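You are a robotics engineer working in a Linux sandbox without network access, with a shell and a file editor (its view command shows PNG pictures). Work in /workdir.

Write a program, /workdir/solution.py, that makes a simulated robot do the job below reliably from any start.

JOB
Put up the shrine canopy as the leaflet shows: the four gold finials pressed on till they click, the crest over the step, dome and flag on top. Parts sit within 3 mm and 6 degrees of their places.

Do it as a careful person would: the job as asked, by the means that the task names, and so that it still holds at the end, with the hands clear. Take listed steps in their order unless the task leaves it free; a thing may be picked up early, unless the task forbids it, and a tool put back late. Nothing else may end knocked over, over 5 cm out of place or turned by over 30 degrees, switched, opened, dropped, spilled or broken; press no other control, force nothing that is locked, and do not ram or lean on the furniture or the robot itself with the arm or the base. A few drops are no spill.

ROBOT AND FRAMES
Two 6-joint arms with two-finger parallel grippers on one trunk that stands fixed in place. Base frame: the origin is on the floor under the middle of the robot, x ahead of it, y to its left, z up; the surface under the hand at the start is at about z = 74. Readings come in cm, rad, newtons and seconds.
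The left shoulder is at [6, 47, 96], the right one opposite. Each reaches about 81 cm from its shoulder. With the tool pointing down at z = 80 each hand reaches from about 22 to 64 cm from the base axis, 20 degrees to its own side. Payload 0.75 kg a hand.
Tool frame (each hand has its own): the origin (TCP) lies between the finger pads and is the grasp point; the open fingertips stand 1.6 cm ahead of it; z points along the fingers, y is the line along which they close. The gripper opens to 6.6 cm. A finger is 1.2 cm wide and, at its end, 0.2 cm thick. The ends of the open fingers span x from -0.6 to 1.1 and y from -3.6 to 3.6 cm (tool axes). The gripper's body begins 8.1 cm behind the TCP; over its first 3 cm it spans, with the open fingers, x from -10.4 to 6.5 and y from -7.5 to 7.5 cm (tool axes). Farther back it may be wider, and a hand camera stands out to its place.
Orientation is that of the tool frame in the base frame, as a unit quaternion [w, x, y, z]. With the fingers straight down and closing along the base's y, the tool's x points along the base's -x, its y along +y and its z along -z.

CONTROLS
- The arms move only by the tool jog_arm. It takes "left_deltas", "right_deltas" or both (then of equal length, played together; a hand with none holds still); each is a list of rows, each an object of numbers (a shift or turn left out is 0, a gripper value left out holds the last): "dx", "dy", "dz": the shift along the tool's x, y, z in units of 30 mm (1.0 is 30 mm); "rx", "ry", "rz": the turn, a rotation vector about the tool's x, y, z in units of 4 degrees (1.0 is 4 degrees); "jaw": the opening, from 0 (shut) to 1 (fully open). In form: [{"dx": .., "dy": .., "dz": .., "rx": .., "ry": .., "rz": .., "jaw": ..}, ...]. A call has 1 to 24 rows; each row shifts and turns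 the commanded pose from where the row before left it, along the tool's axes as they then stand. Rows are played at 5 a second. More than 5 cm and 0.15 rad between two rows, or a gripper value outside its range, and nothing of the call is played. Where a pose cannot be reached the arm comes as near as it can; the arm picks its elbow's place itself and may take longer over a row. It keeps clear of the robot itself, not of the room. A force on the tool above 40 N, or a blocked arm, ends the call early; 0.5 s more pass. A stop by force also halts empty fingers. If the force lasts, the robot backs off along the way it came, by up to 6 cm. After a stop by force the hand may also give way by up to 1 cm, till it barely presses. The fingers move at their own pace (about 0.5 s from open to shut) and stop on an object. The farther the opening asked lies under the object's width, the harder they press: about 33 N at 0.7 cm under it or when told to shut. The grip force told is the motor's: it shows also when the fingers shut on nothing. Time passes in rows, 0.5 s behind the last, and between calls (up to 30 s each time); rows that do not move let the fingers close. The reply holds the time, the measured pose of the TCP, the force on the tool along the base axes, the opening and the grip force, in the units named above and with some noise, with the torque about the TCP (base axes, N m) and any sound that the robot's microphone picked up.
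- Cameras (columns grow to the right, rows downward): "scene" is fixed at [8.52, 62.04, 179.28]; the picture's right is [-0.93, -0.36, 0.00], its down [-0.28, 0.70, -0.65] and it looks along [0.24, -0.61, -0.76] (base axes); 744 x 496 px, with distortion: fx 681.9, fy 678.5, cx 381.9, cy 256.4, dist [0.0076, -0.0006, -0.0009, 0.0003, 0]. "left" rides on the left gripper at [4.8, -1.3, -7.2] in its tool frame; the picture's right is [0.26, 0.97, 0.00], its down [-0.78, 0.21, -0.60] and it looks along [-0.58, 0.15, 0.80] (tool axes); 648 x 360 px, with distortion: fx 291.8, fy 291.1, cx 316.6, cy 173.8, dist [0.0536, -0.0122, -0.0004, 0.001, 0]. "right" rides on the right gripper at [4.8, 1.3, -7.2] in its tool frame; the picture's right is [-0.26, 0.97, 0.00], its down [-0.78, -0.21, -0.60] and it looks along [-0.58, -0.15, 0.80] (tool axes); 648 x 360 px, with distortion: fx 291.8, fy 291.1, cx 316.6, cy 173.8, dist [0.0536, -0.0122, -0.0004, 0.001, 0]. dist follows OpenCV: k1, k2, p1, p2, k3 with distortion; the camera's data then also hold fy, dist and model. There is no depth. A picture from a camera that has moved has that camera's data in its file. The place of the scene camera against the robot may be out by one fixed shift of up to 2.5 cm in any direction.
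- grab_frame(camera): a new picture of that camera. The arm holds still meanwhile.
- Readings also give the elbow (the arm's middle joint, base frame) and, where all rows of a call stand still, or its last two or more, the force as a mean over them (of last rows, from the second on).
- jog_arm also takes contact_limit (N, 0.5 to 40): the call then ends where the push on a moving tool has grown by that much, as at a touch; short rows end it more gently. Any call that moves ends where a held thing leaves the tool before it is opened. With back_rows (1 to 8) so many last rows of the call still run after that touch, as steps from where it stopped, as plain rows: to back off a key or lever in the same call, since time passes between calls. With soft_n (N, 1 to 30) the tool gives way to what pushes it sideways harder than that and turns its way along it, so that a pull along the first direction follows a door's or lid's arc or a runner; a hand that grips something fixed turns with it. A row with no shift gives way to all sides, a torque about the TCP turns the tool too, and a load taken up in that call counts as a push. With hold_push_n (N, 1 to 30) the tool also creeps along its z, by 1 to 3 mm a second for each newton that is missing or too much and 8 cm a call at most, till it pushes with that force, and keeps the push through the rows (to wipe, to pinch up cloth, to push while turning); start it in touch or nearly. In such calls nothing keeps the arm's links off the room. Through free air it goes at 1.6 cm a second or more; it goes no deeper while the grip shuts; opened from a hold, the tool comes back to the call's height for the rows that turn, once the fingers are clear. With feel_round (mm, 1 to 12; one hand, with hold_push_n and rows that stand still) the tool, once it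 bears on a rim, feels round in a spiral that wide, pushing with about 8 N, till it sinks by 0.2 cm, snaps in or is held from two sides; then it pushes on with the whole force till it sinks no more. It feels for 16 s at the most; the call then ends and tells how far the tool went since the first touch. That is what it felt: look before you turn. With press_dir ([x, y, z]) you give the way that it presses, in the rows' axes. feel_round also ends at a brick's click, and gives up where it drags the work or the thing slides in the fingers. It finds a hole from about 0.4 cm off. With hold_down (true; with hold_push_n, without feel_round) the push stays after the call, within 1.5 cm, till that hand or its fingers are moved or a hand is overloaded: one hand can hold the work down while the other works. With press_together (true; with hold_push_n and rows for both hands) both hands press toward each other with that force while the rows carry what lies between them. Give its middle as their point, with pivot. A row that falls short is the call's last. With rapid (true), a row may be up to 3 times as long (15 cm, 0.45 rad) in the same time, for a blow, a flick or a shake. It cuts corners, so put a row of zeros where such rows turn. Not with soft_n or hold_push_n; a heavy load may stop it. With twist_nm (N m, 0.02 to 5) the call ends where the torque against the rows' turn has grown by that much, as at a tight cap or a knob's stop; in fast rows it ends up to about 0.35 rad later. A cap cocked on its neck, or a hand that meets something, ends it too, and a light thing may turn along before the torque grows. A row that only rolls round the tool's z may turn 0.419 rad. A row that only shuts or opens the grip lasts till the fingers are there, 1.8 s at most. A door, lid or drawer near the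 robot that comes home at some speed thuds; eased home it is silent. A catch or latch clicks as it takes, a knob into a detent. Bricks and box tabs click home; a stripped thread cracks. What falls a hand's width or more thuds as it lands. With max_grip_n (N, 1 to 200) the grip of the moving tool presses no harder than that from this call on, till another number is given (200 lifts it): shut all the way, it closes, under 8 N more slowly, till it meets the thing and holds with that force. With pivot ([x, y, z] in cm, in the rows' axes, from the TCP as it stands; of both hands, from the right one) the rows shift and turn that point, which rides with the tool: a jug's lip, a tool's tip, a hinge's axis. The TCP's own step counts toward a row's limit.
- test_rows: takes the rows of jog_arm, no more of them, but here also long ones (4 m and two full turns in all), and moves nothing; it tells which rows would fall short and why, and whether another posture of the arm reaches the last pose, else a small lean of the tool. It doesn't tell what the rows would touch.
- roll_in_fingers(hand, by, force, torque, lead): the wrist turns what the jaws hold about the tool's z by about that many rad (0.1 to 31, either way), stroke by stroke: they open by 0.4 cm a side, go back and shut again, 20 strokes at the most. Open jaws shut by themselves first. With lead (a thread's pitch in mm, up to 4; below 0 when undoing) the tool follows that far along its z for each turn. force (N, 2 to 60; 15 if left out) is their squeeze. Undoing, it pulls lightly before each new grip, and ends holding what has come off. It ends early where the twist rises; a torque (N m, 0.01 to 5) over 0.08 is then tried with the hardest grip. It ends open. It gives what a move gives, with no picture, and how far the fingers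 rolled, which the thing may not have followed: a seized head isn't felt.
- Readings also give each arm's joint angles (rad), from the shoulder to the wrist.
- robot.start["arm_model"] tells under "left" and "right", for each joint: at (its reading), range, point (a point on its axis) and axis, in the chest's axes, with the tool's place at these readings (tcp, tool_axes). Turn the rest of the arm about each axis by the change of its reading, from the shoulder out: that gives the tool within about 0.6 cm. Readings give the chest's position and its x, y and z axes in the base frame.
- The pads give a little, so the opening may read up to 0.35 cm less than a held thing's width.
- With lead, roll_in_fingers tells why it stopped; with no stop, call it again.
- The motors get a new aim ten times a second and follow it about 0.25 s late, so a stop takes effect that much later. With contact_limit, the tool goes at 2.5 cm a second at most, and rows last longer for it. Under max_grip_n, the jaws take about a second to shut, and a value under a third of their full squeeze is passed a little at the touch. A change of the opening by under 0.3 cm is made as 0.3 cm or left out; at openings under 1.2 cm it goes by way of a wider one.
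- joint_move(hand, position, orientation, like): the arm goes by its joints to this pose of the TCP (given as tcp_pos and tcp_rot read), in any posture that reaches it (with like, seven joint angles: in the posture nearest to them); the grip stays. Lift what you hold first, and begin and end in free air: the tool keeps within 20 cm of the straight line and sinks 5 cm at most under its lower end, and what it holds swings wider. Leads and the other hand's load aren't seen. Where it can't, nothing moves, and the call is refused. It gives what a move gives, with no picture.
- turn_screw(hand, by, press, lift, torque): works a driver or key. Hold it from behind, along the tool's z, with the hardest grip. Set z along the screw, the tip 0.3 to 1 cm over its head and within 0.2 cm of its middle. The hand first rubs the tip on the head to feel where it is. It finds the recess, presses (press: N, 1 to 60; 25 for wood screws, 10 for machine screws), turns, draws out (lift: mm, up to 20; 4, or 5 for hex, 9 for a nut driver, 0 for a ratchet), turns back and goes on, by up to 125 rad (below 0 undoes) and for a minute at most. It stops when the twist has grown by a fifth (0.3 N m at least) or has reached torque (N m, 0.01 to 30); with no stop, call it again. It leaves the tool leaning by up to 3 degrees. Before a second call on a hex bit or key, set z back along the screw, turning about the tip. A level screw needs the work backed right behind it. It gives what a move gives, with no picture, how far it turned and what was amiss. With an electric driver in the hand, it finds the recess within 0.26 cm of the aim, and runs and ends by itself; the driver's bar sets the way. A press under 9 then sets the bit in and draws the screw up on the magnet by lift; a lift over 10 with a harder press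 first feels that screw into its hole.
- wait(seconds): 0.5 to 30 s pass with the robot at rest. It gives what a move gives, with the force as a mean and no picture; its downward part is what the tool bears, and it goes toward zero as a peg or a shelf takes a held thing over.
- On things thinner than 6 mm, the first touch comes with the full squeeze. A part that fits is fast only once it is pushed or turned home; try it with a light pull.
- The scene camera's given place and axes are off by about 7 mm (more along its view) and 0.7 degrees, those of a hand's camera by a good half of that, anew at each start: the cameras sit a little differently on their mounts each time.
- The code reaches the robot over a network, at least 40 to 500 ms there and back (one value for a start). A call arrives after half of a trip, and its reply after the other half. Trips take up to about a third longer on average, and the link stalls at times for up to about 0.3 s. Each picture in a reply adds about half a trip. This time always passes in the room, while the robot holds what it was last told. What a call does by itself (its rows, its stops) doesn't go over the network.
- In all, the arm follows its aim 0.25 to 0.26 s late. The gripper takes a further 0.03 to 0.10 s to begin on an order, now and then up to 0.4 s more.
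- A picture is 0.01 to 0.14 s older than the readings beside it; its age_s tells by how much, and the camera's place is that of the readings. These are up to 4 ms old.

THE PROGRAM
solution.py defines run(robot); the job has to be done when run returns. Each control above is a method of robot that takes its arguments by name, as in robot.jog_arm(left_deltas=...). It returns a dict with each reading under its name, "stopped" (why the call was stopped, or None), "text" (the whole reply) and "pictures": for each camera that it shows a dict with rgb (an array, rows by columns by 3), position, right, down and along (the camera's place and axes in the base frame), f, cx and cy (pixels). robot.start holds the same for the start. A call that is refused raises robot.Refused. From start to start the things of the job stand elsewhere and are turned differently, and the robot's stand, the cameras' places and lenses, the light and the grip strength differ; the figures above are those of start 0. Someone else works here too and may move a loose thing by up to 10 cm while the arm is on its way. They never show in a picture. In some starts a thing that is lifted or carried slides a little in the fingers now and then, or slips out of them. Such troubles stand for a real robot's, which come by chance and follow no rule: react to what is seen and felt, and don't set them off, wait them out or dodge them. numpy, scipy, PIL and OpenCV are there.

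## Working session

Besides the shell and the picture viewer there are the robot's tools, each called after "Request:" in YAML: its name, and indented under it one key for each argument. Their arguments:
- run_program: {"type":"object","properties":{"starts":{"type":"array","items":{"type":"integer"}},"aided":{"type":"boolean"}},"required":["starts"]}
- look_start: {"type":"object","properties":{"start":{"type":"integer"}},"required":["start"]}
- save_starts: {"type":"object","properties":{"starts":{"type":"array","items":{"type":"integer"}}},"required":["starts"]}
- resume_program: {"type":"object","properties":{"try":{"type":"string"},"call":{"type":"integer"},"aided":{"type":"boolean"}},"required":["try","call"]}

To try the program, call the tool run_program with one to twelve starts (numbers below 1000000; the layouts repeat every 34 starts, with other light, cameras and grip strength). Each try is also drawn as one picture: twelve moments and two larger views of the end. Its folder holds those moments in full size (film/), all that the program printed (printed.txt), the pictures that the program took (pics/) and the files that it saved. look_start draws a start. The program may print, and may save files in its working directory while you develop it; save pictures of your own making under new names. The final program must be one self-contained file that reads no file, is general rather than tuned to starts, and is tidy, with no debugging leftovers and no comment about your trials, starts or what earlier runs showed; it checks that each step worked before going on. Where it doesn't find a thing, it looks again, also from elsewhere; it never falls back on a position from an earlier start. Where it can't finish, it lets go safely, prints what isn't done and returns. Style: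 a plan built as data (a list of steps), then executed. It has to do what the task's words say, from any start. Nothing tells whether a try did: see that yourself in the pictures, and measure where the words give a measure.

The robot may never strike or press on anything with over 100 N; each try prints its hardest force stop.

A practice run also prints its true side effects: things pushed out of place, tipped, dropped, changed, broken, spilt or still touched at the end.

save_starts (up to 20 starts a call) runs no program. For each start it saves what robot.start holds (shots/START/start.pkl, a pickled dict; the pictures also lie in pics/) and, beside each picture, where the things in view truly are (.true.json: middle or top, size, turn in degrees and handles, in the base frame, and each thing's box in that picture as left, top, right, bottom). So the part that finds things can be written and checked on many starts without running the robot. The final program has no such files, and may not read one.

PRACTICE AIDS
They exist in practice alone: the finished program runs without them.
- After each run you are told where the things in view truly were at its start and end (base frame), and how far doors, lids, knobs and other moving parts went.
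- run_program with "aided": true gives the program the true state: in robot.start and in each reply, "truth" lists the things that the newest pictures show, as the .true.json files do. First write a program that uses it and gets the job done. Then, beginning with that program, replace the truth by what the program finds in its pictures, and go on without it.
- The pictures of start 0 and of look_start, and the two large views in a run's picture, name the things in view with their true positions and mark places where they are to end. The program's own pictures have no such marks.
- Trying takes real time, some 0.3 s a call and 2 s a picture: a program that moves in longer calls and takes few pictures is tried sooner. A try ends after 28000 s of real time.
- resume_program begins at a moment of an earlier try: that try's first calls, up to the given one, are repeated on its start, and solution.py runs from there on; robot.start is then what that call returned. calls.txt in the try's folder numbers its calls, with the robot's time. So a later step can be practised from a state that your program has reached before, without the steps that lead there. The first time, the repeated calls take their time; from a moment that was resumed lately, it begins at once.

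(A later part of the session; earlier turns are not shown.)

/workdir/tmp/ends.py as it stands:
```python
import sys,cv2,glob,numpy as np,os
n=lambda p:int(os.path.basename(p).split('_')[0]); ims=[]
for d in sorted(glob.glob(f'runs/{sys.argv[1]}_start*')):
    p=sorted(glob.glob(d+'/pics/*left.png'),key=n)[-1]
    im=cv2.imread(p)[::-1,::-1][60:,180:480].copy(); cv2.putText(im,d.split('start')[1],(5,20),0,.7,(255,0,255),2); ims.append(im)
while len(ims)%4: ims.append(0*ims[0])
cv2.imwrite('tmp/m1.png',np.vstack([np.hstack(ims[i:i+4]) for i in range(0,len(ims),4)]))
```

Request:
run_program:
  starts: [285,286,287,288,289,290,291,292,293,294,295,296]

```text
start 285: the program ran to its end; ended at 1496 s after 1049 calls; force stops 0; side effects: none; picture: runs/060_start285/film.png
truly, at the start (base frame, cm): canopy plinth middle [51.1, -11.3, 75.4], turned -91.0 degrees; pillar middle [53.7, 22.7, 82.4], turned -101.0 degrees; pillar middle [52.7, 17.2, 82.4], turned -101.0 degrees; pillar middle [51.6, 11.7, 82.4], turned -101.0 degrees; pillar middle [50.5, 6.2, 82.4], turned -101.0 degrees; back screen middle [59.0, 13.1, 80.7], turned -101.0 degrees; side railing middle [45.9, 21.7, 77.2], turned -101.0 degrees; side railing middle [43.6, 10.0, 77.2], turned -101.0 degrees; canopy roof middle [53.2, -43.5, 77.7], turned -98.0 degrees; dome middle [39.9, -33.6, 77.9], turned -98.0 degrees; saffron flag middle [33.9, -14.2, 74.4], turned -155.0 degrees; crest middle [37.9, -48.1, 77.6], turned -98.0 degrees; gold finial middle [39.5, 25.4, 77.7], turned -101.0 degrees; gold finial middle [38.4, 19.9, 77.7], turned -101.0 degrees; gold finial middle [37.4, 14.4, 77.7], turned -101.0 degrees; gold finial middle [36.3, 8.9, 77.7], turned -101.0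 degrees
truly, at the end (base frame, cm): canopy plinth middle [36.7, -8.2, 75.4], turned -91.0 degrees; pillar middle [43.6, -0.9, 83.2], turned -134.0 degrees; pillar middle [31.7, -0.8, 83.2], turned -136.0 degrees; pillar middle [31.6, -15.6, 83.2], turned -165.0 degrees; pillar middle [43.4, -15.7, 83.2], turned 148.0 degrees; back screen middle [43.5, -8.3, 81.5], turned -91.0 degrees; side railing middle [37.5, -15.6, 78.0], turned 180.0 degrees; side railing middle [37.7, -0.9, 78.0], turned 179.0 degrees; canopy roof middle [37.6, -8.3, 90.7], turned -91.0 degrees; dome middle [37.6, -8.3, 94.3], turned -68.0 degrees; saffron flag middle [37.6, -9.7, 99.4], turned -89.0 degrees; crest middle [30.8, -8.2, 91.6], turned -91.0 degrees; gold finial middle [31.6, -15.6, 91.7], turned -150.0 degrees; gold finial middle [31.7, -0.8, 91.7], turned -120.0 degrees; gold finial middle [43.6, -0.9, 91.7], turned -120.0 degrees; gold finial middle [43.4, -15.7, 91.7], turned -120.0 degrees
The shrine canopy is up.

start 286: the program ran to its end; ended at 1527 s after 1004 calls; force stops 0; side effects: none; picture: runs/060_start286/film.png
truly, at the start (base frame, cm): canopy plinth middle [50.7, -20.5, 75.4], turned -89.0 degrees; pillar middle [51.0, 21.4, 82.4], turned -81.0 degrees; pillar middle [51.9, 15.9, 82.4], turned -81.0 degrees; pillar middle [52.7, 10.4, 82.4], turned -81.0 degrees; pillar middle [53.6, 4.8, 82.4], turned -81.0 degrees; back screen middle [59.2, 14.2, 80.7], turned -81.0 degrees; side railing middle [44.0, 17.9, 77.2], turned -81.0 degrees; side railing middle [45.8, 6.0, 77.2], turned -81.0 degrees; canopy roof middle [53.7, -49.9, 77.7], turned -99.0 degrees; dome middle [33.0, -23.2, 77.1], turned -84.0 degrees; saffron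 flag middle [27.4, -62.3, 74.5], turned -88.0 degrees; crest middle [38.4, -54.1, 77.6], turned -99.0 degrees; gold finial middle [36.7, 19.2, 77.7], turned -81.0 degrees; gold finial middle [37.5, 13.6, 77.7], turned -81.0 degrees; gold finial middle [38.4, 8.1, 77.7], turned -81.0 degrees; gold finial middle [39.3, 2.6, 77.7], turned -81.0 degrees
truly, at the end (base frame, cm): canopy plinth middle [36.8, -12.7, 75.4], turned -90.0 degrees; pillar middle [43.6, -5.4, 83.2], turned -98.0 degrees; pillar middle [31.8, -5.4, 83.2], turned -104.0 degrees; pillar middle [31.8, -20.1, 83.2], turned -179.0 degrees; pillar middle [43.6, -20.1, 83.2], turned 149.0 degrees; back screen middle [43.6, -12.7, 81.5], turned -90.0 degrees; side railing middle [37.7, -5.4, 78.0], turned 0.0 degrees; side railing middle [37.7, -20.1, 78.0], turned 180.0 degrees; canopy roof middle [37.7, -12.7, 90.7], turned -90.0 degrees; dome middle [37.7, -12.7, 94.3], turned -81.0 degrees; saffron flag middle [37.7, -14.1, 99.4], turned -88.0 degrees; crest middle [30.9, -12.8, 91.6], turned -90.0 degrees; gold finial middle [31.8, -5.4, 91.7], turned -133.0 degrees; gold finial middle [31.8, -20.1, 91.7], turned 165.0 degrees; gold finial middle [43.6, -20.1, 91.7], turned -75.0 degrees; gold finial middle [43.6, -5.4, 91.7], turned -77.0 degrees
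The shrine canopy is up.

start 287: the program ran to its end; ended at 1595 s after 1131 calls; force stops 0; side effects: none; picture: runs/060_start287/film.png
truly, at the start (base frame, cm): canopy plinth middle [54.8, -5.0, 75.4], turned -87.0 degrees; pillar middle [55.0, 31.2, 82.4], turned -82.0 degrees; pillar middle [55.8, 25.7, 82.4], turned -82.0 degrees; pillar middle [56.7, 20.1, 82.4], turned -82.0 degrees; pillar middle [57.5, 14.6, 82.4], turned -82.0 degrees; back screen middle [63.2, 23.9, 80.7], turned -82.0 degrees; side railing middle [48.0, 27.7, 77.2], turned -82.0 degrees; side railing middle [49.7, 15.9, 77.2], turned -82.0 degrees; canopy roof middle [58.7, -37.9, 77.7], turned -95.0 degrees; dome middle [57.8, -19.6, 77.1], turned -180.0 degrees; saffron flag middle [38.7, -18.0, 74.4], turned 163.0 degrees; crest middle [43.6, -43.2, 77.6], turned -95.0 degrees; gold finial middle [40.7, 29.1, 77.7], turned -82.0 degrees; gold finial middle [41.5, 23.6, 77.7], turned -82.0 degrees; gold finial middle [42.3, 18.0, 77.7], turned -82.0 degrees; gold finial middle [43.1, 12.5, 77.7], turned -82.0 degrees
truly, at the end (base frame, cm): canopy plinth middle [41.2, -2.9, 75.4], turned -91.0 degrees; pillar middle [48.2, 4.3, 83.2], turned -105.0 degrees; pillar middle [36.1, -10.2, 83.2], turned -122.0 degrees; pillar middle [36.4, 4.6, 83.2], turned -123.0 degrees; pillar middle [47.9, -10.5, 83.2], turned -160.0 degrees; back screen middle [48.0, -3.1, 81.5], turned -91.0 degrees; side railing middle [42.0, -10.3, 78.0], turned 178.0 degrees; side railing middle [42.4, 4.4, 78.0], turned 179.0 degrees; canopy roof middle [42.2, -2.9, 90.7], turned -91.0 degrees; dome middle [42.2, -2.9, 94.3], turned -158.0 degrees; saffron flag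 middle [42.2, -4.3, 99.4], turned -89.0 degrees; crest middle [35.3, -2.9, 91.6], turned -91.0 degrees; gold finial middle [47.9, -10.5, 91.7], turned 59.0 degrees; gold finial middle [36.4, 4.6, 91.7], turned -90.0 degrees; gold finial middle [48.2, 4.3, 91.7], turned -92.0 degrees; gold finial middle [36.1, -10.2, 91.7], turned -61.0 degrees
back screen: the screen has shifted in the fingers
The shrine canopy is up.

start 288: the program ran to its end; ended at 803 s after 433 calls; force stops 0; side effects: none; picture: runs/060_start288/film.png
truly, at the start (base frame, cm): canopy plinth middle [50.0, -3.2, 75.4], turned -88.0 degrees; pillar middle [51.8, 34.6, 82.4], turned -90.0 degrees; pillar middle [51.8, 29.0, 82.4], turned -90.0 degrees; pillar middle [51.8, 23.4, 82.4], turned -90.0 degrees; pillar middle [51.8, 17.8, 82.4], turned -90.0 degrees; back screen middle [58.8, 26.2, 80.7], turned -90.0 degrees; side railing middle [44.3, 32.2, 77.2], turned -90.0 degrees; side railing middle [44.3, 20.2, 77.2], turned -90.0 degrees; canopy roof middle [49.7, -31.5, 77.7], turned -80.0 degrees; dome middle [32.5, -5.9, 77.1], turned -28.0 degrees; saffron flag middle [31.6, -17.3, 74.4], turned -41.0 degrees; crest middle [36.5, -40.5, 77.6], turned -80.0 degrees; gold finial middle [37.3, 34.7, 77.7], turned -90.0 degrees; gold finial middle [37.3, 29.1, 77.7], turned -90.0 degrees; gold finial middle [37.3, 23.5, 77.7], turned -90.0 degrees; gold finial middle [37.3, 17.9, 77.7], turned -90.0 degrees
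truly, at the end (base frame, cm): canopy plinth middle [34.5, 0.3, 75.4], turned -91.0 degrees; pillar middle [51.8, 34.6, 82.4], turned -90.0 degrees; pillar middle [51.8, 29.0, 82.4], turned -90.0 degrees; pillar middle [51.8, 23.4, 82.4], turned -90.0 degrees; pillar middle [51.8, 17.8, 82.4], turned -90.0 degrees; back screen middle [58.8, 26.2, 80.7], turned -90.0 degrees; canopy roof middle [45.1, -33.3, 77.7], turned -81.0 degrees; dome middle [34.5, -18.6, 76.8], turned 175.0 degrees; saffron flag middle [31.6, -17.8, 74.4], turned -51.0 degrees; crest middle [36.5, -40.5, 77.6], turned -80.0 degrees; gold finial middle [37.3, 34.7, 77.7], turned -90.0 degrees; gold finial middle [37.3, 29.1, 77.7], turned -90.0 degrees; roof board middle [44.7, -32.4, 75.0], turned -80.0 degrees; pillar board middle [47.8, 26.2, 75.3], turned -90.0 degrees
get the dome out of the way: stopped (right hand): the held thing left the tool; the commanded pose is now the measured one
get the flag out of the way: no hand can reach the flag
get the flag out of the way: no hand can reach the flag
get the flag out of the way: no hand can reach the flag
get the flag out of the way: no hand can reach the flag
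get the flag out of the way: no hand can reach the flag
get the flag out of the way: no hand can reach the flag
get the flag out of the way: no hand can reach the flag
get the flag out of the way: no hand can reach the flag
get the flag out of the way: the flag is not where it was
Not done: get the flag out of the way, get the dome out of the way, draw the plinth within reach, get the flag out of the way, get the dome out of the way, bring the screen within reach, back screen, put the tray back, right railing, left railing, back right pillar, back left pillar, front right pillar, front left pillar, see that the screen is still upright, roof, back right finial, press the back right finial home, front right finial, press the front right finial home, back left finial, press the back left finial home, front left finial, press the front left finial home, crest, see that the finials are still down, dome, flag, point the flag, look the shrine over, stand back

start 289: the program ran to its end; ended at 1364 s after 1003 calls; force stops 0; side effects: none; picture: runs/060_start289/film.png
truly, at the start (base frame, cm): canopy plinth middle [45.2, -19.8, 75.4], turned -102.0 degrees; pillar middle [47.7, 14.5, 82.4], turned -95.0 degrees; pillar middle [47.3, 8.9, 82.4], turned -95.0 degrees; pillar middle [46.8, 3.3, 82.4], turned -95.0 degrees; pillar middle [46.3, -2.3, 82.4], turned -95.0 degrees; back screen middle [54.0, 5.5, 80.7], turned -95.0 degrees; side railing middle [40.1, 12.7, 77.2], turned -95.0 degrees; side railing middle [39.1, 0.7, 77.2], turned -95.0 degrees; canopy roof middle [47.0, -51.5, 77.7], turned -90.0 degrees; dome middle [28.6, -17.0, 77.1], turned -17.0 degrees; saffron flag middle [31.1, -71.8, 74.4], turned 155.0 degrees; crest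 middle [32.5, -58.1, 77.6], turned -90.0 degrees; gold finial middle [33.3, 15.7, 77.7], turned -95.0 degrees; gold finial middle [32.8, 10.1, 77.7], turned -95.0 degrees; gold finial middle [32.3, 4.5, 77.7], turned -95.0 degrees; gold finial middle [31.9, -1.1, 77.7], turned -95.0 degrees
truly, at the end (base frame, cm): canopy plinth middle [32.4, -16.8, 75.4], turned -91.0 degrees; pillar middle [27.6, -9.4, 83.2], turned -135.0 degrees; pillar middle [27.3, -24.2, 83.2], turned 123.0 degrees; pillar middle [39.3, -9.6, 83.2], turned -121.0 degrees; pillar middle [39.1, -24.4, 83.2], turned -60.0 degrees; back screen middle [39.2, -16.9, 81.5], turned -91.0 degrees; side railing middle [33.4, -9.5, 78.0], turned -1.0 degrees; side railing middle [33.1, -24.2, 78.0], turned 179.0 degrees; canopy roof middle [33.3, -16.9, 90.7], turned -91.0 degrees; dome middle [33.3, -16.8, 94.3], turned -28.0 degrees; saffron flag middle [33.3, -18.2, 99.4], turned -89.0 degrees; crest middle [26.4, -16.8, 91.6], turned -91.0 degrees; gold finial middle [27.6, -9.4, 91.7], turned -77.0 degrees; gold finial middle [39.3, -9.6, 91.7], turned -122.0 degrees; gold finial middle [39.1, -24.4, 91.7], turned -142.0 degrees; gold finial middle [27.3, -24.2, 91.7], turned 179.0 degrees
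The shrine canopy is up.

start 290: the program ran to its end; ended at 1307 s after 975 calls; force stops 0; side effects: none; picture: runs/060_start290/film.png
truly, at the start (base frame, cm): canopy plinth middle [43.3, 2.9, 75.4], turned -87.0 degrees; pillar middle [45.9, 40.9, 82.4], turned -87.0 degrees; pillar middle [46.3, 35.3, 82.4], turned -87.0 degrees; pillar middle [46.6, 29.7, 82.4], turned -87.0 degrees; pillar middle [46.9, 24.1, 82.4], turned -87.0 degrees; back screen middle [53.4, 32.9, 80.7], turned -87.0 degrees; side railing middle [38.6, 38.0, 77.2], turned -87.0 degrees; side railing middle [39.3, 26.1, 77.2], turned -87.0 degrees; canopy roof middle [50.1, -27.0, 77.7], turned -87.0 degrees; dome middle [33.7, -11.9, 77.1], turned -87.0 degrees; saffron flag middle [56.1, -9.7, 74.4], turned 81.0 degrees; crest middle [35.9, -34.3, 77.6], turned -87.0 degrees; gold finial middle [31.5, 40.0, 77.7], turned -87.0 degrees; gold finial middle [31.8, 34.4, 77.7], turned -87.0 degrees; gold finial middle [32.1, 28.9, 77.7], turned -87.0 degrees; gold finial middle [32.4, 23.3, 77.7], turned -87.0 degrees
truly, at the end (base frame, cm): canopy plinth middle [32.6, -0.1, 75.4], turned -89.0 degrees; pillar middle [27.6, -7.6, 83.2], turned -134.0 degrees; pillar middle [27.5, 7.2, 83.2], turned -136.0 degrees; pillar middle [39.3, 7.4, 83.2], turned -105.0 degrees; pillar middle [39.5, -7.5, 83.2], turned -160.0 degrees; back screen middle [39.4, -0.1, 81.5], turned -89.0 degrees; side railing middle [33.4, 7.3, 78.0], turned 1.0 degrees; side railing middle [33.6, -7.5, 78.0], turned -179.0 degrees; canopy roof middle [33.5, -0.1, 90.7], turned -90.0 degrees; dome middle [33.5, -0.1, 94.3], turned 9.0 degrees; saffron flag middle [33.4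, -1.5, 99.4], turned -91.0 degrees; crest middle [26.7, 0.0, 91.6], turned -90.0 degrees; gold finial middle [39.5, -7.5, 91.7], turned 60.0 degrees; gold finial middle [39.3, 7.4, 91.7], turned -105.0 degrees; gold finial middle [27.5, 7.2, 91.7], turned -104.0 degrees; gold finial middle [27.6, -7.6, 91.7], turned -179.0 degrees
get the dome out of the way: stopped in row 7 (right hand): the held thing left the tool; the commanded pose is now the measured one
The shrine canopy is up.

start 291: the program ran to its end; ended at 1757 s after 1033 calls; force stops 0; side effects: none; picture: runs/060_start291/film.png
truly, at the start (base frame, cm): canopy plinth middle [44.4, -11.8, 75.4], turned -98.0 degrees; pillar middle [47.5, 24.7, 82.4], turned -93.0 degrees; pillar middle [47.2, 19.1, 82.4], turned -93.0 degrees; pillar middle [46.9, 13.5, 82.4], turned -93.0 degrees; pillar middle [46.6, 7.9, 82.4], turned -93.0 degrees; back screen middle [54.1, 15.9, 80.7], turned -93.0 degrees; side railing middle [39.9, 22.7, 77.2], turned -93.0 degrees; side railing middle [39.3, 10.7, 77.2], turned -93.0 degrees; canopy roof middle [44.7, -45.1, 77.7], turned -93.0 degrees; dome middle [28.8, -23.7, 77.1], turned 27.0 degrees; saffron flag middle [51.9, -28.2, 74.4], turned -98.0 degrees; crest middle [29.8, -50.9, 77.6], turned -93.0 degrees; gold finial middle [33.1, 25.5, 77.7], turned -93.0 degrees; gold finial middle [32.8, 19.9, 77.7], turned -93.0 degrees; gold finial middle [32.4, 14.3, 77.7], turned -93.0 degrees; gold finial middle [32.1, 8.7, 77.7], turned -93.0 degrees
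truly, at the end (base frame, cm): canopy plinth middle [32.1, -6.9, 75.4], turned -90.0 degrees; pillar middle [39.0, 0.4, 83.2], turned -120.0 degrees; pillar middle [27.0, -14.3, 83.2], turned -149.0 degrees; pillar middle [27.2, 0.5, 83.2], turned -119.0 degrees; pillar middle [38.9, -14.4, 83.2], turned 164.0 degrees; back screen middle [38.9, -7.0, 81.5], turned -90.0 degrees; side railing middle [33.1, 0.5, 78.0], turned -1.0 degrees; side railing middle [33.0, -14.4, 78.0], turned 179.0 degrees; canopy roof middle [33.0, -7.0, 90.7], turned -90.0 degrees; dome middle [33.0, -6.9, 94.3], turned -48.0 degrees; saffron flag middle [33.0, -8.3, 99.4], turned -90.0 degrees; crest middle [26.2, -7.0, 91.6], turned -90.0 degrees; gold finial middle [38.9, -14.4, 91.7], turned 60.0 degrees; gold finial middle [27.0, -14.3, 91.7], turned -25.0 degrees; gold finial middle [39.0, 0.4, 91.7], turned -121.0 degrees; gold finial middle [27.2, 0.5, 91.7], turned -120.0 degrees
get the dome out of the way: the dome is not where it was
The shrine canopy is up.

start 292: the program ran to its end; ended at 1932 s after 1034 calls; force stops 0; side effects: none; picture: runs/060_start292/film.png
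truly, at the start (base frame, cm): canopy plinth middle [49.3, -10.4, 75.4], turned -76.0 degrees; pillar middle [56.9, 28.1, 82.4], turned -91.0 degrees; pillar middle [56.8, 22.5, 82.4], turned -91.0 degrees; pillar middle [56.8, 16.9, 82.4], turned -91.0 degrees; pillar middle [56.7, 11.3, 82.4], turned -91.0 degrees; back screen middle [63.8, 19.7, 80.7], turned -91.0 degrees; side railing middle [49.3, 25.8, 77.2], turned -91.0 degrees; side railing middle [49.2, 13.8, 77.2], turned -91.0 degrees; canopy roof middle [58.6, -39.1, 77.7], turned -89.0 degrees; dome middle [34.6, -29.5, 77.1], turned 48.0 degrees; saffron flag middle [65.2, -16.5, 74.4], turned -165.0 degrees; crest middle [44.3, -46.0, 77.6], turned -89.0 degrees; gold finial middle [42.4, 28.3, 77.7], turned -91.0 degrees; gold finial middle [42.3, 22.7, 77.7], turned -91.0 degrees; gold finial middle [42.3, 17.1, 77.7], turned -91.0 degrees; gold finial middle [42.2, 11.5, 77.7], turned -91.0 degrees
truly, at the end (base frame, cm): canopy plinth middle [41.4, -4.1, 75.4], turned -91.0 degrees; pillar middle [48.1, -11.6, 83.2], turned -121.0 degrees; pillar middle [48.2, 3.2, 83.2], turned -136.0 degrees; pillar middle [36.3, -11.5, 83.2], turned -118.0 degrees; pillar middle [36.5, 3.3, 83.2], turned -122.0 degrees; back screen middle [48.1, -4.2, 81.5], turned -91.0 degrees; side railing middle [42.2, -11.5, 78.0], turned 179.0 degrees; side railing middle [42.3, 3.3, 78.0], turned 179.0 degrees; canopy roof middle [42.3, -4.1, 90.7], turned -91.0 degrees; dome middle [42.3, -4.1, 94.3], turned 110.0 degrees; saffron flag middle [42.4, -5.5, 99.4], turned -90.0 degrees; crest middle [35.5, -4.1, 91.6], turned -91.0 degrees; gold finial middle [36.3, -11.5, 91.7], turned -136.0 degrees; gold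 finial middle [48.3, 3.2, 91.7], turned -77.0 degrees; gold finial middle [48.1, -11.6, 91.7], turned -152.0 degrees; gold finial middle [36.5, 3.3, 91.7], turned 59.0 degrees
draw the plinth within reach: the plinth is not where it was
The shrine canopy is up.

start 293: the program ran to its end; ended at 1414 s after 941 calls; force stops 0; side effects: none; picture: runs/060_start293/film.png
truly, at the start (base frame, cm): canopy plinth middle [46.2, -2.0, 75.4], turned -96.0 degrees; pillar middle [51.1, 34.6, 82.4], turned -90.0 degrees; pillar middle [51.1, 29.0, 82.4], turned -90.0 degrees; pillar middle [51.1, 23.4, 82.4], turned -90.0 degrees; pillar middle [51.1, 17.8, 82.4], turned -90.0 degrees; back screen middle [58.1, 26.2, 80.7], turned -90.0 degrees; side railing middle [43.6, 32.3, 77.2], turned -90.0 degrees; side railing middle [43.6, 20.3, 77.2], turned -90.0 degrees; canopy roof middle [50.6, -34.3, 77.7], turned -95.0 degrees; dome middle [41.3, -18.1, 77.1], turned -8.0 degrees; saffron flag middle [62.2, -11.9, 74.4], turned 25.0 degrees; crest middle [35.5, -39.6, 77.6], turned -95.0 degrees; gold finial middle [36.6, 34.7, 77.7], turned -90.0 degrees; gold finial middle [36.6, 29.1, 77.7], turned -90.0 degrees; gold finial middle [36.6, 23.5, 77.7], turned -90.0 degrees; gold finial middle [36.6, 17.9, 77.7], turned -90.0 degrees
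truly, at the end (base frame, cm): canopy plinth middle [34.8, 0.2, 75.4], turned -91.0 degrees; pillar middle [41.8, 7.4, 83.2], turned -136.0 degrees; pillar middle [41.4, -7.4, 83.2], turned -151.0 degrees; pillar middle [29.6, -7.2, 83.2], turned -120.0 degrees; pillar middle [29.9, 7.7, 83.2], turned -123.0 degrees; back screen middle [41.6, 0.0, 81.5], turned -91.0 degrees; side railing middle [35.6, -7.3, 78.0], turned -2.0 degrees; side railing middle [35.8, 7.5, 78.0], turned 179.0 degrees; canopy roof middle [35.6, 0.1, 90.7], turned -91.0 degrees; dome middle [35.6, 0.1, 94.3], turned 11.0 degrees; saffron flag middle [35.6, -1.2, 99.4], turned -91.0 degrees; crest middle [28.8, 0.2, 91.6], turned -91.0 degrees; gold finial middle [41.4, -7.4, 91.7], turned -17.0 degrees; gold finial middle [41.8, 7.3, 91.7], turned -106.0 degrees; gold finial middle [29.9, 7.7, 91.7], turned -121.0 degrees; gold finial middle [29.6, -7.2, 91.7], turned -76.0 degrees
The shrine canopy is up.

start 294: the program ran to its end; ended at 1550 s after 1036 calls; force stops 0; side effects: none; picture: runs/060_start294/film.png
truly, at the start (base frame, cm): canopy plinth middle [51.3, -0.2, 75.4], turned -84.0 degrees; pillar middle [52.1, 40.7, 82.4], turned -86.0 degrees; pillar middle [52.5, 35.1, 82.4], turned -86.0 degrees; pillar middle [52.9, 29.5, 82.4], turned -86.0 degrees; pillar middle [53.3, 23.9, 82.4], turned -86.0 degrees; back screen middle [59.7, 32.8, 80.7], turned -86.0 degrees; side railing middle [44.8, 37.7, 77.2], turned -86.0 degrees; side railing middle [45.7, 25.8, 77.2], turned -86.0 degrees; canopy roof middle [52.9, -26.6, 77.7], turned -97.0 degrees; dome middle [43.8, -50.7, 77.1], turned -155.0 degrees; saffron flag middle [32.2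, -26.9, 74.4], turned -49.0 degrees; crest middle [37.7, -31.3, 77.6], turned -97.0 degrees; gold finial middle [37.6, 39.6, 77.7], turned -86.0 degrees; gold finial middle [38.0, 34.0, 77.7], turned -86.0 degrees; gold finial middle [38.4, 28.4, 77.7], turned -86.0 degrees; gold finial middle [38.9, 22.8, 77.7], turned -86.0 degrees
truly, at the end (base frame, cm): canopy plinth middle [36.8, 0.1, 75.4], turned -91.0 degrees; pillar middle [31.7, -7.3, 83.2], turned -123.0 degrees; pillar middle [31.9, 7.5, 83.2], turned -135.0 degrees; pillar middle [43.5, -7.4, 83.2], turned -150.0 degrees; pillar middle [43.7, 7.4, 83.2], turned -119.0 degrees; back screen middle [43.5, 0.0, 81.5], turned -91.0 degrees; side railing middle [37.7, 7.5, 78.0], turned 0.0 degrees; side railing middle [37.5, -7.3, 78.0], turned 179.0 degrees; canopy roof middle [37.7, 0.1, 90.7], turned -91.0 degrees; dome middle [37.8, 0.1, 94.3], turned 173.0 degrees; saffron flag middle [37.7, -1.3, 99.4], turned -92.0 degrees; crest middle [30.9, 0.1, 91.6], turned -90.0 degrees; gold finial middle [43.7, 7.4, 91.7], turned -120.0 degrees; gold finial middle [31.9, 7.5, 91.7], turned -120.0 degrees; gold finial middle [31.7, -7.3, 91.7], turned -164.0 degrees; gold finial middle [43.5, -7.4, 91.7], turned 163.0 degrees
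dome: the dome is not where it was
The shrine canopy is up.

start 295: the program ran to its end; ended at 1694 s after 1155 calls; force stops 0; side effects: none; picture: runs/060_start295/film.png
truly, at the start (base frame, cm): canopy plinth middle [50.0, -31.4, 75.4], turned -78.0 degrees; pillar middle [52.0, 9.1, 82.4], turned -88.0 degrees; pillar middle [52.2, 3.5, 82.4], turned -88.0 degrees; pillar middle [52.4, -2.1, 82.4], turned -88.0 degrees; pillar middle [52.6, -7.7, 82.4], turned -88.0 degrees; back screen middle [59.3, 0.9, 80.7], turned -88.0 degrees; side railing middle [44.6, 6.4, 77.2], turned -88.0 degrees; side railing middle [45.0, -5.6, 77.2], turned -88.0 degrees; canopy roof middle [51.4, -57.0, 77.7], turned -89.0 degrees; dome middle [33.0, -31.6, 77.1], turned 11.0 degrees; saffron flag middle [30.2, -40.7, 74.4], turned -165.0 degrees; crest middle [37.1, -63.9, 77.6], turned -89.0 degrees; gold finial middle [37.5, 8.5, 77.7], turned -88.0 degrees; gold finial middle [37.7, 2.9, 77.7], turned -88.0 degrees; gold finial middle [37.9, -2.7, 77.7], turned -88.0 degrees; gold finial middle [38.1, -8.3, 77.7], turned -88.0 degrees
truly, at the end (base frame, cm): canopy plinth middle [35.5, -23.8, 75.4], turned -90.0 degrees; pillar middle [30.5, -16.5, 83.2], turned 164.0 degrees; pillar middle [30.6, -31.2, 83.2], turned 133.0 degrees; pillar middle [42.3, -16.4, 83.2], turned -120.0 degrees; pillar middle [42.3, -31.2, 83.2], turned -61.0 degrees; back screen middle [42.4, -23.8, 81.5], turned -90.0 degrees; side railing middle [36.4, -16.4, 78.0], turned 179.0 degrees; side railing middle [36.5, -31.2, 78.0], turned 180.0 degrees; canopy roof middle [36.5, -23.9, 90.7], turned -90.0 degrees; dome middle [36.4, -23.9, 94.3],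 turned 24.0 degrees; saffron flag middle [36.4, -25.2, 99.4], turned -89.0 degrees; crest middle [29.7, -23.9, 91.6], turned -90.0 degrees; gold finial middle [30.5, -16.5, 91.7], turned -118.0 degrees; gold finial middle [30.6, -31.2, 91.7], turned -118.0 degrees; gold finial middle [42.3, -31.2, 91.7], turned -105.0 degrees; gold finial middle [42.3, -16.4, 91.7], turned 165.0 degrees
The shrine canopy is up.

start 296: the program ran to its end; ended at 1646 s after 1057 calls; force stops 0; side effects: none; picture: runs/060_start296/film.png
truly, at the start (base frame, cm): canopy plinth middle [51.0, -12.0, 75.4], turned -61.0 degrees; pillar middle [51.6, 24.4, 82.4], turned -92.0 degrees; pillar middle [51.4, 18.8, 82.4], turned -92.0 degrees; pillar middle [51.2, 13.2, 82.4], turned -92.0 degrees; pillar middle [50.9, 7.6, 82.4], turned -92.0 degrees; back screen middle [58.3, 15.7, 80.7], turned -92.0 degrees; side railing middle [44.1, 22.3, 77.2], turned -92.0 degrees; side railing middle [43.5, 10.3, 77.2], turned -92.0 degrees; canopy roof middle [53.3, -43.9, 77.7], turned -78.0 degrees; dome middle [33.0, -16.1, 77.1], turned 128.0 degrees; saffron flag middle [31.3, -52.3, 74.4], turned -69.0 degrees; crest middle [40.6, -53.5, 77.6], turned -78.0 degrees; gold finial middle [37.2, 25.0, 77.7], turned -92.0 degrees; gold finial middle [36.9, 19.4, 77.7], turned -92.0 degrees; gold finial middle [36.7, 13.8, 77.7], turned -92.0 degrees; gold finial middle [36.4, 8.2, 77.7], turned -92.0 degrees
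truly, at the end (base frame, cm): canopy plinth middle [35.9, -7.6, 75.4], turned -91.0 degrees; pillar middle [42.8, -0.3, 83.2], turned -121.0 degrees; pillar middle [30.7, -14.9, 83.2], turned -76.0 degrees; pillar middle [31.0, -0.1, 83.2], turned -123.0 degrees; pillar middle [42.6, -15.1, 83.2], turned 148.0 degrees; back screen middle [42.7, -7.7, 81.5], turned -91.0 degrees; side railing middle [36.7, -15.0, 78.0], turned 179.0 degrees; side railing middle [36.9, -0.2, 78.0], turned 179.0 degrees; canopy roof middle [36.8, -7.5, 90.7], turned -91.0 degrees; dome middle [36.8, -7.6, 94.3], turned 131.0 degrees; saffron flag middle [36.9, -9.0, 99.4], turned -89.0 degrees; crest middle [30.1, -7.4, 91.6], turned -91.0 degrees; gold finial middle [30.7, -14.9, 91.7], turned -137.0 degrees; gold finial middle [42.8, -0.3, 91.7], turned -62.0 degrees; gold finial middle [42.6, -15.1, 91.7], turned -106.0 degrees; gold finial middle [31.0, -0.1, 91.7], turned 61.0 degrees
The shrine canopy is up.
```

```bash
cd /workdir && cmp solution.py tmp/final_G.py && echo same && python3 tmp/ends.py 060 && ls runs/060_start288
```

```text
same
calls.txt
film
film.png
pics
printed.txt
solution.py
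```

View /workdir/runs/060_start288/film.png

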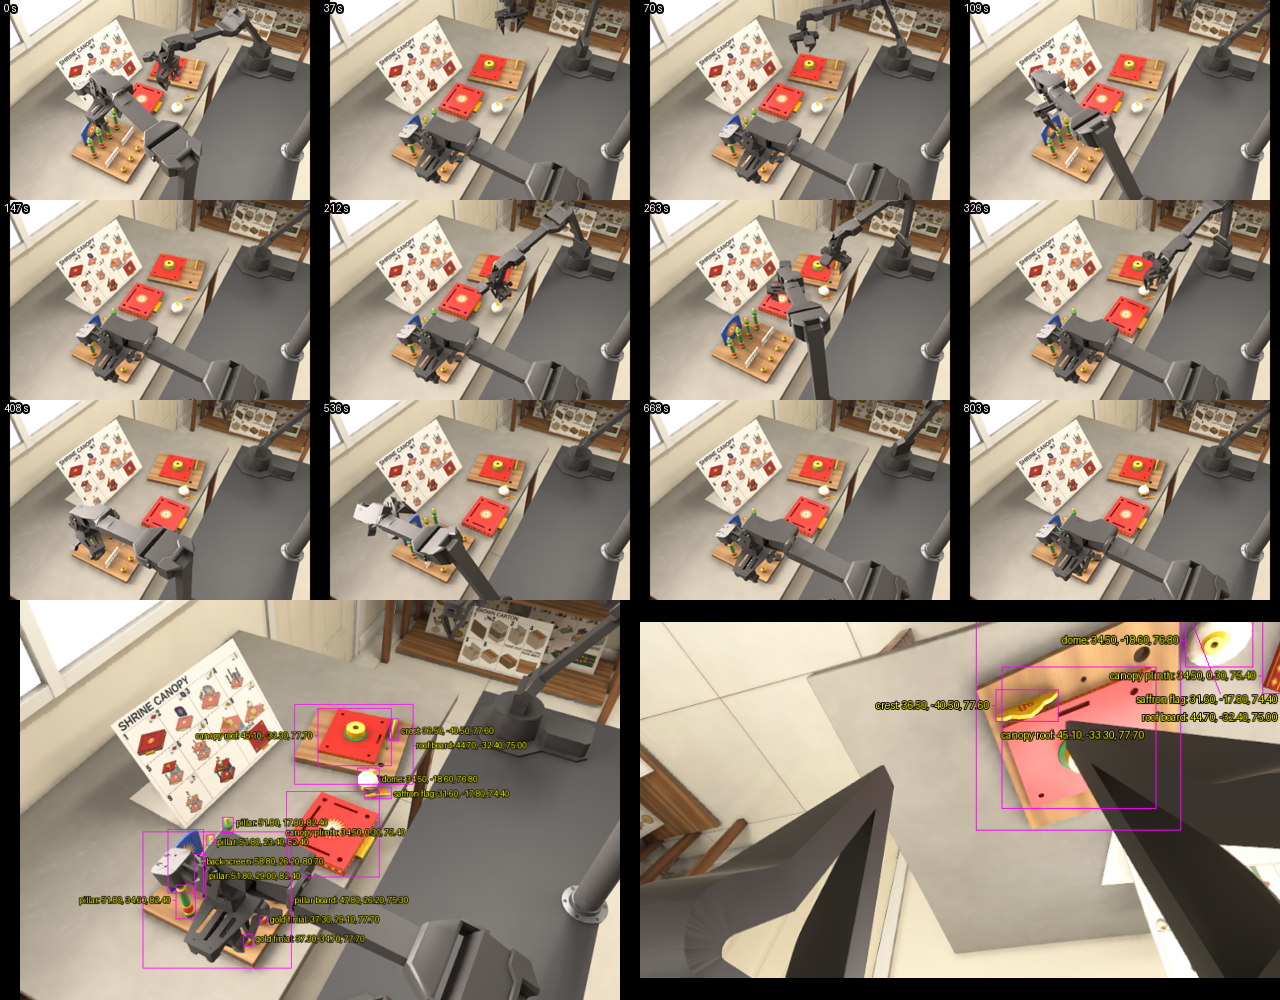

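```bash
cd /workdir && cat runs/060_start288/printed.txt | cut -c1-200 && cat src/95_plan.py && wc -l src/*.py
```

```text
get the dome out of the way: stopped (right hand): the held thing left the tool; the commanded pose is now the measured one
get the flag out of the way: no hand can reach the flag
get the flag out of the way: no hand can reach the flag
get the flag out of the way: no hand can reach the flag
get the flag out of the way: no hand can reach the flag
get the flag out of the way: no hand can reach the flag
get the flag out of the way: no hand can reach the flag
get the flag out of the way: no hand can reach the flag
get the flag out of the way: no hand can reach the flag
get the flag out of the way: the flag is not where it was
Not done: get the flag out of the way, get the dome out of the way, draw the plinth within reach, get the flag out of the way, get the dome out of the way, bring the screen within reach, back screen, 
def on_plinth(x, y, yaw=0):
    return "plinth", shift(x, y, PLINTH_TOP) @ turn(2, yaw * DEG)


def finial_steps(corner, x, y):
    seat = shift(x, y, ROOF_TOP)
    return [(f"{corner} finial", Builder.fit, ("finial", "roof", seat)),
            (f"press the {corner} finial home", Builder.press_home, (seat,))]


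ROOF_SEAT = PLINTH_TOP + PILLAR_TOP
BACK, FLAG_SEAT = on_plinth(0, 5.9), shift(0, 0, DOME_TOP)
CLEAR_WAY = [
    ("get the flag out of the way", Builder.clear_way, ("flag", ROOF_SEAT + HUB_TOP + DOME_TOP)),
    ("get the dome out of the way", Builder.clear_way, ("dome", ROOF_SEAT + HUB_TOP)),
]
PLAN = [
    ("find the parts", Builder.survey, ()),
    *CLEAR_WAY,
    ("draw the plinth within reach", Builder.draw_plinth, ()),
    *CLEAR_WAY,
    ("bring the screen within reach", Builder.reach_screen, BACK),
    ("back screen", Builder.fit, ("screen", *BACK)),
    ("put the tray back", Builder.return_tray, ()),
    ("right railing", Builder.fit, ("railing", *on_plinth(7.4, 0, 90))),
    ("left railing", Builder.fit, ("railing", *on_plinth(-7.4, 0, 90))),
    ("back right pillar", Builder.fit, ("pillar", *on_plinth(7.4, 5.9))),
    ("back left pillar", Builder.fit, ("pillar", *on_plinth(-7.4, 5.9))),
    ("front right pillar", Builder.fit, ("pillar", *on_plinth(7.4, -5.9))),
    ("front left pillar", Builder.fit, ("pillar", *on_plinth(-7.4, -5.9))),
    ("see that the screen is still upright", Builder.check_screen, BACK),
    ("roof", Builder.fit, ("roof", "plinth", shift(0, 0, ROOF_SEAT))),
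    *finial_steps("back right", 7.4, 5.9),
    *finial_steps("front right", 7.4, -5.9),
    *finial_steps("back left", -7.4, 5.9),
    *finial_steps("front left", -7.4, -5.9),
    ("crest", Builder.fit, ("crest", "roof", shift(0, -6.8, ROOF_TOP))),
    ("see that the finials are still down", Builder.check_finials, ()),
    ("dome", Builder.fit, ("dome", "roof", shift(0, 0, HUB_TOP))),
    ("flag", Builder.fit, ("flag", "dome", FLAG_SEAT)),
    ("point the flag", Builder.point_flag, (FLAG_SEAT,)),
    ("look the shrine over", Builder.inspect, ()),
    ("stand back", Builder.stand_back, ()),
]
ATTEMPTS = 8


def run(robot):
    """Go through the plan. After a trouble, sort things out and go through it again, which skips what is done."""
    builder, failures, trouble, at = Builder(robot), Counter(), None, 0
    while failures[at] < ATTEMPTS:
        try:
            if trouble:
                builder.recover(trouble)
            for at, (_, action, arguments) in enumerate(PLAN):
                action(builder, *arguments)
            print("The shrine canopy is up.")
            return
        except (Trouble, ValueError) as new:  # A fit or a search with nothing to go by raises a ValueError.
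            print(f"{PLAN[at][0]}: {new}")
            failures[at] += 1
            trouble = new
    builder.give_up()
    print("Not done:", ", ".join(title for title, _, _ in PLAN[at:]))
    43 src/00_head.py
   119 src/10_maths.py
   193 src/20_shapes.py
   244 src/30_vision.py
   351 src/40_world.py
   128 src/45_finding.py
   130 src/50_room.py
   215 src/60_rig.py
   159 src/65_scout.py
   152 src/70_grasps.py
   322 src/80_handling.py
   155 src/85_seating.py
   399 src/90_job.py
    64 src/95_plan.py
  2674 total
```

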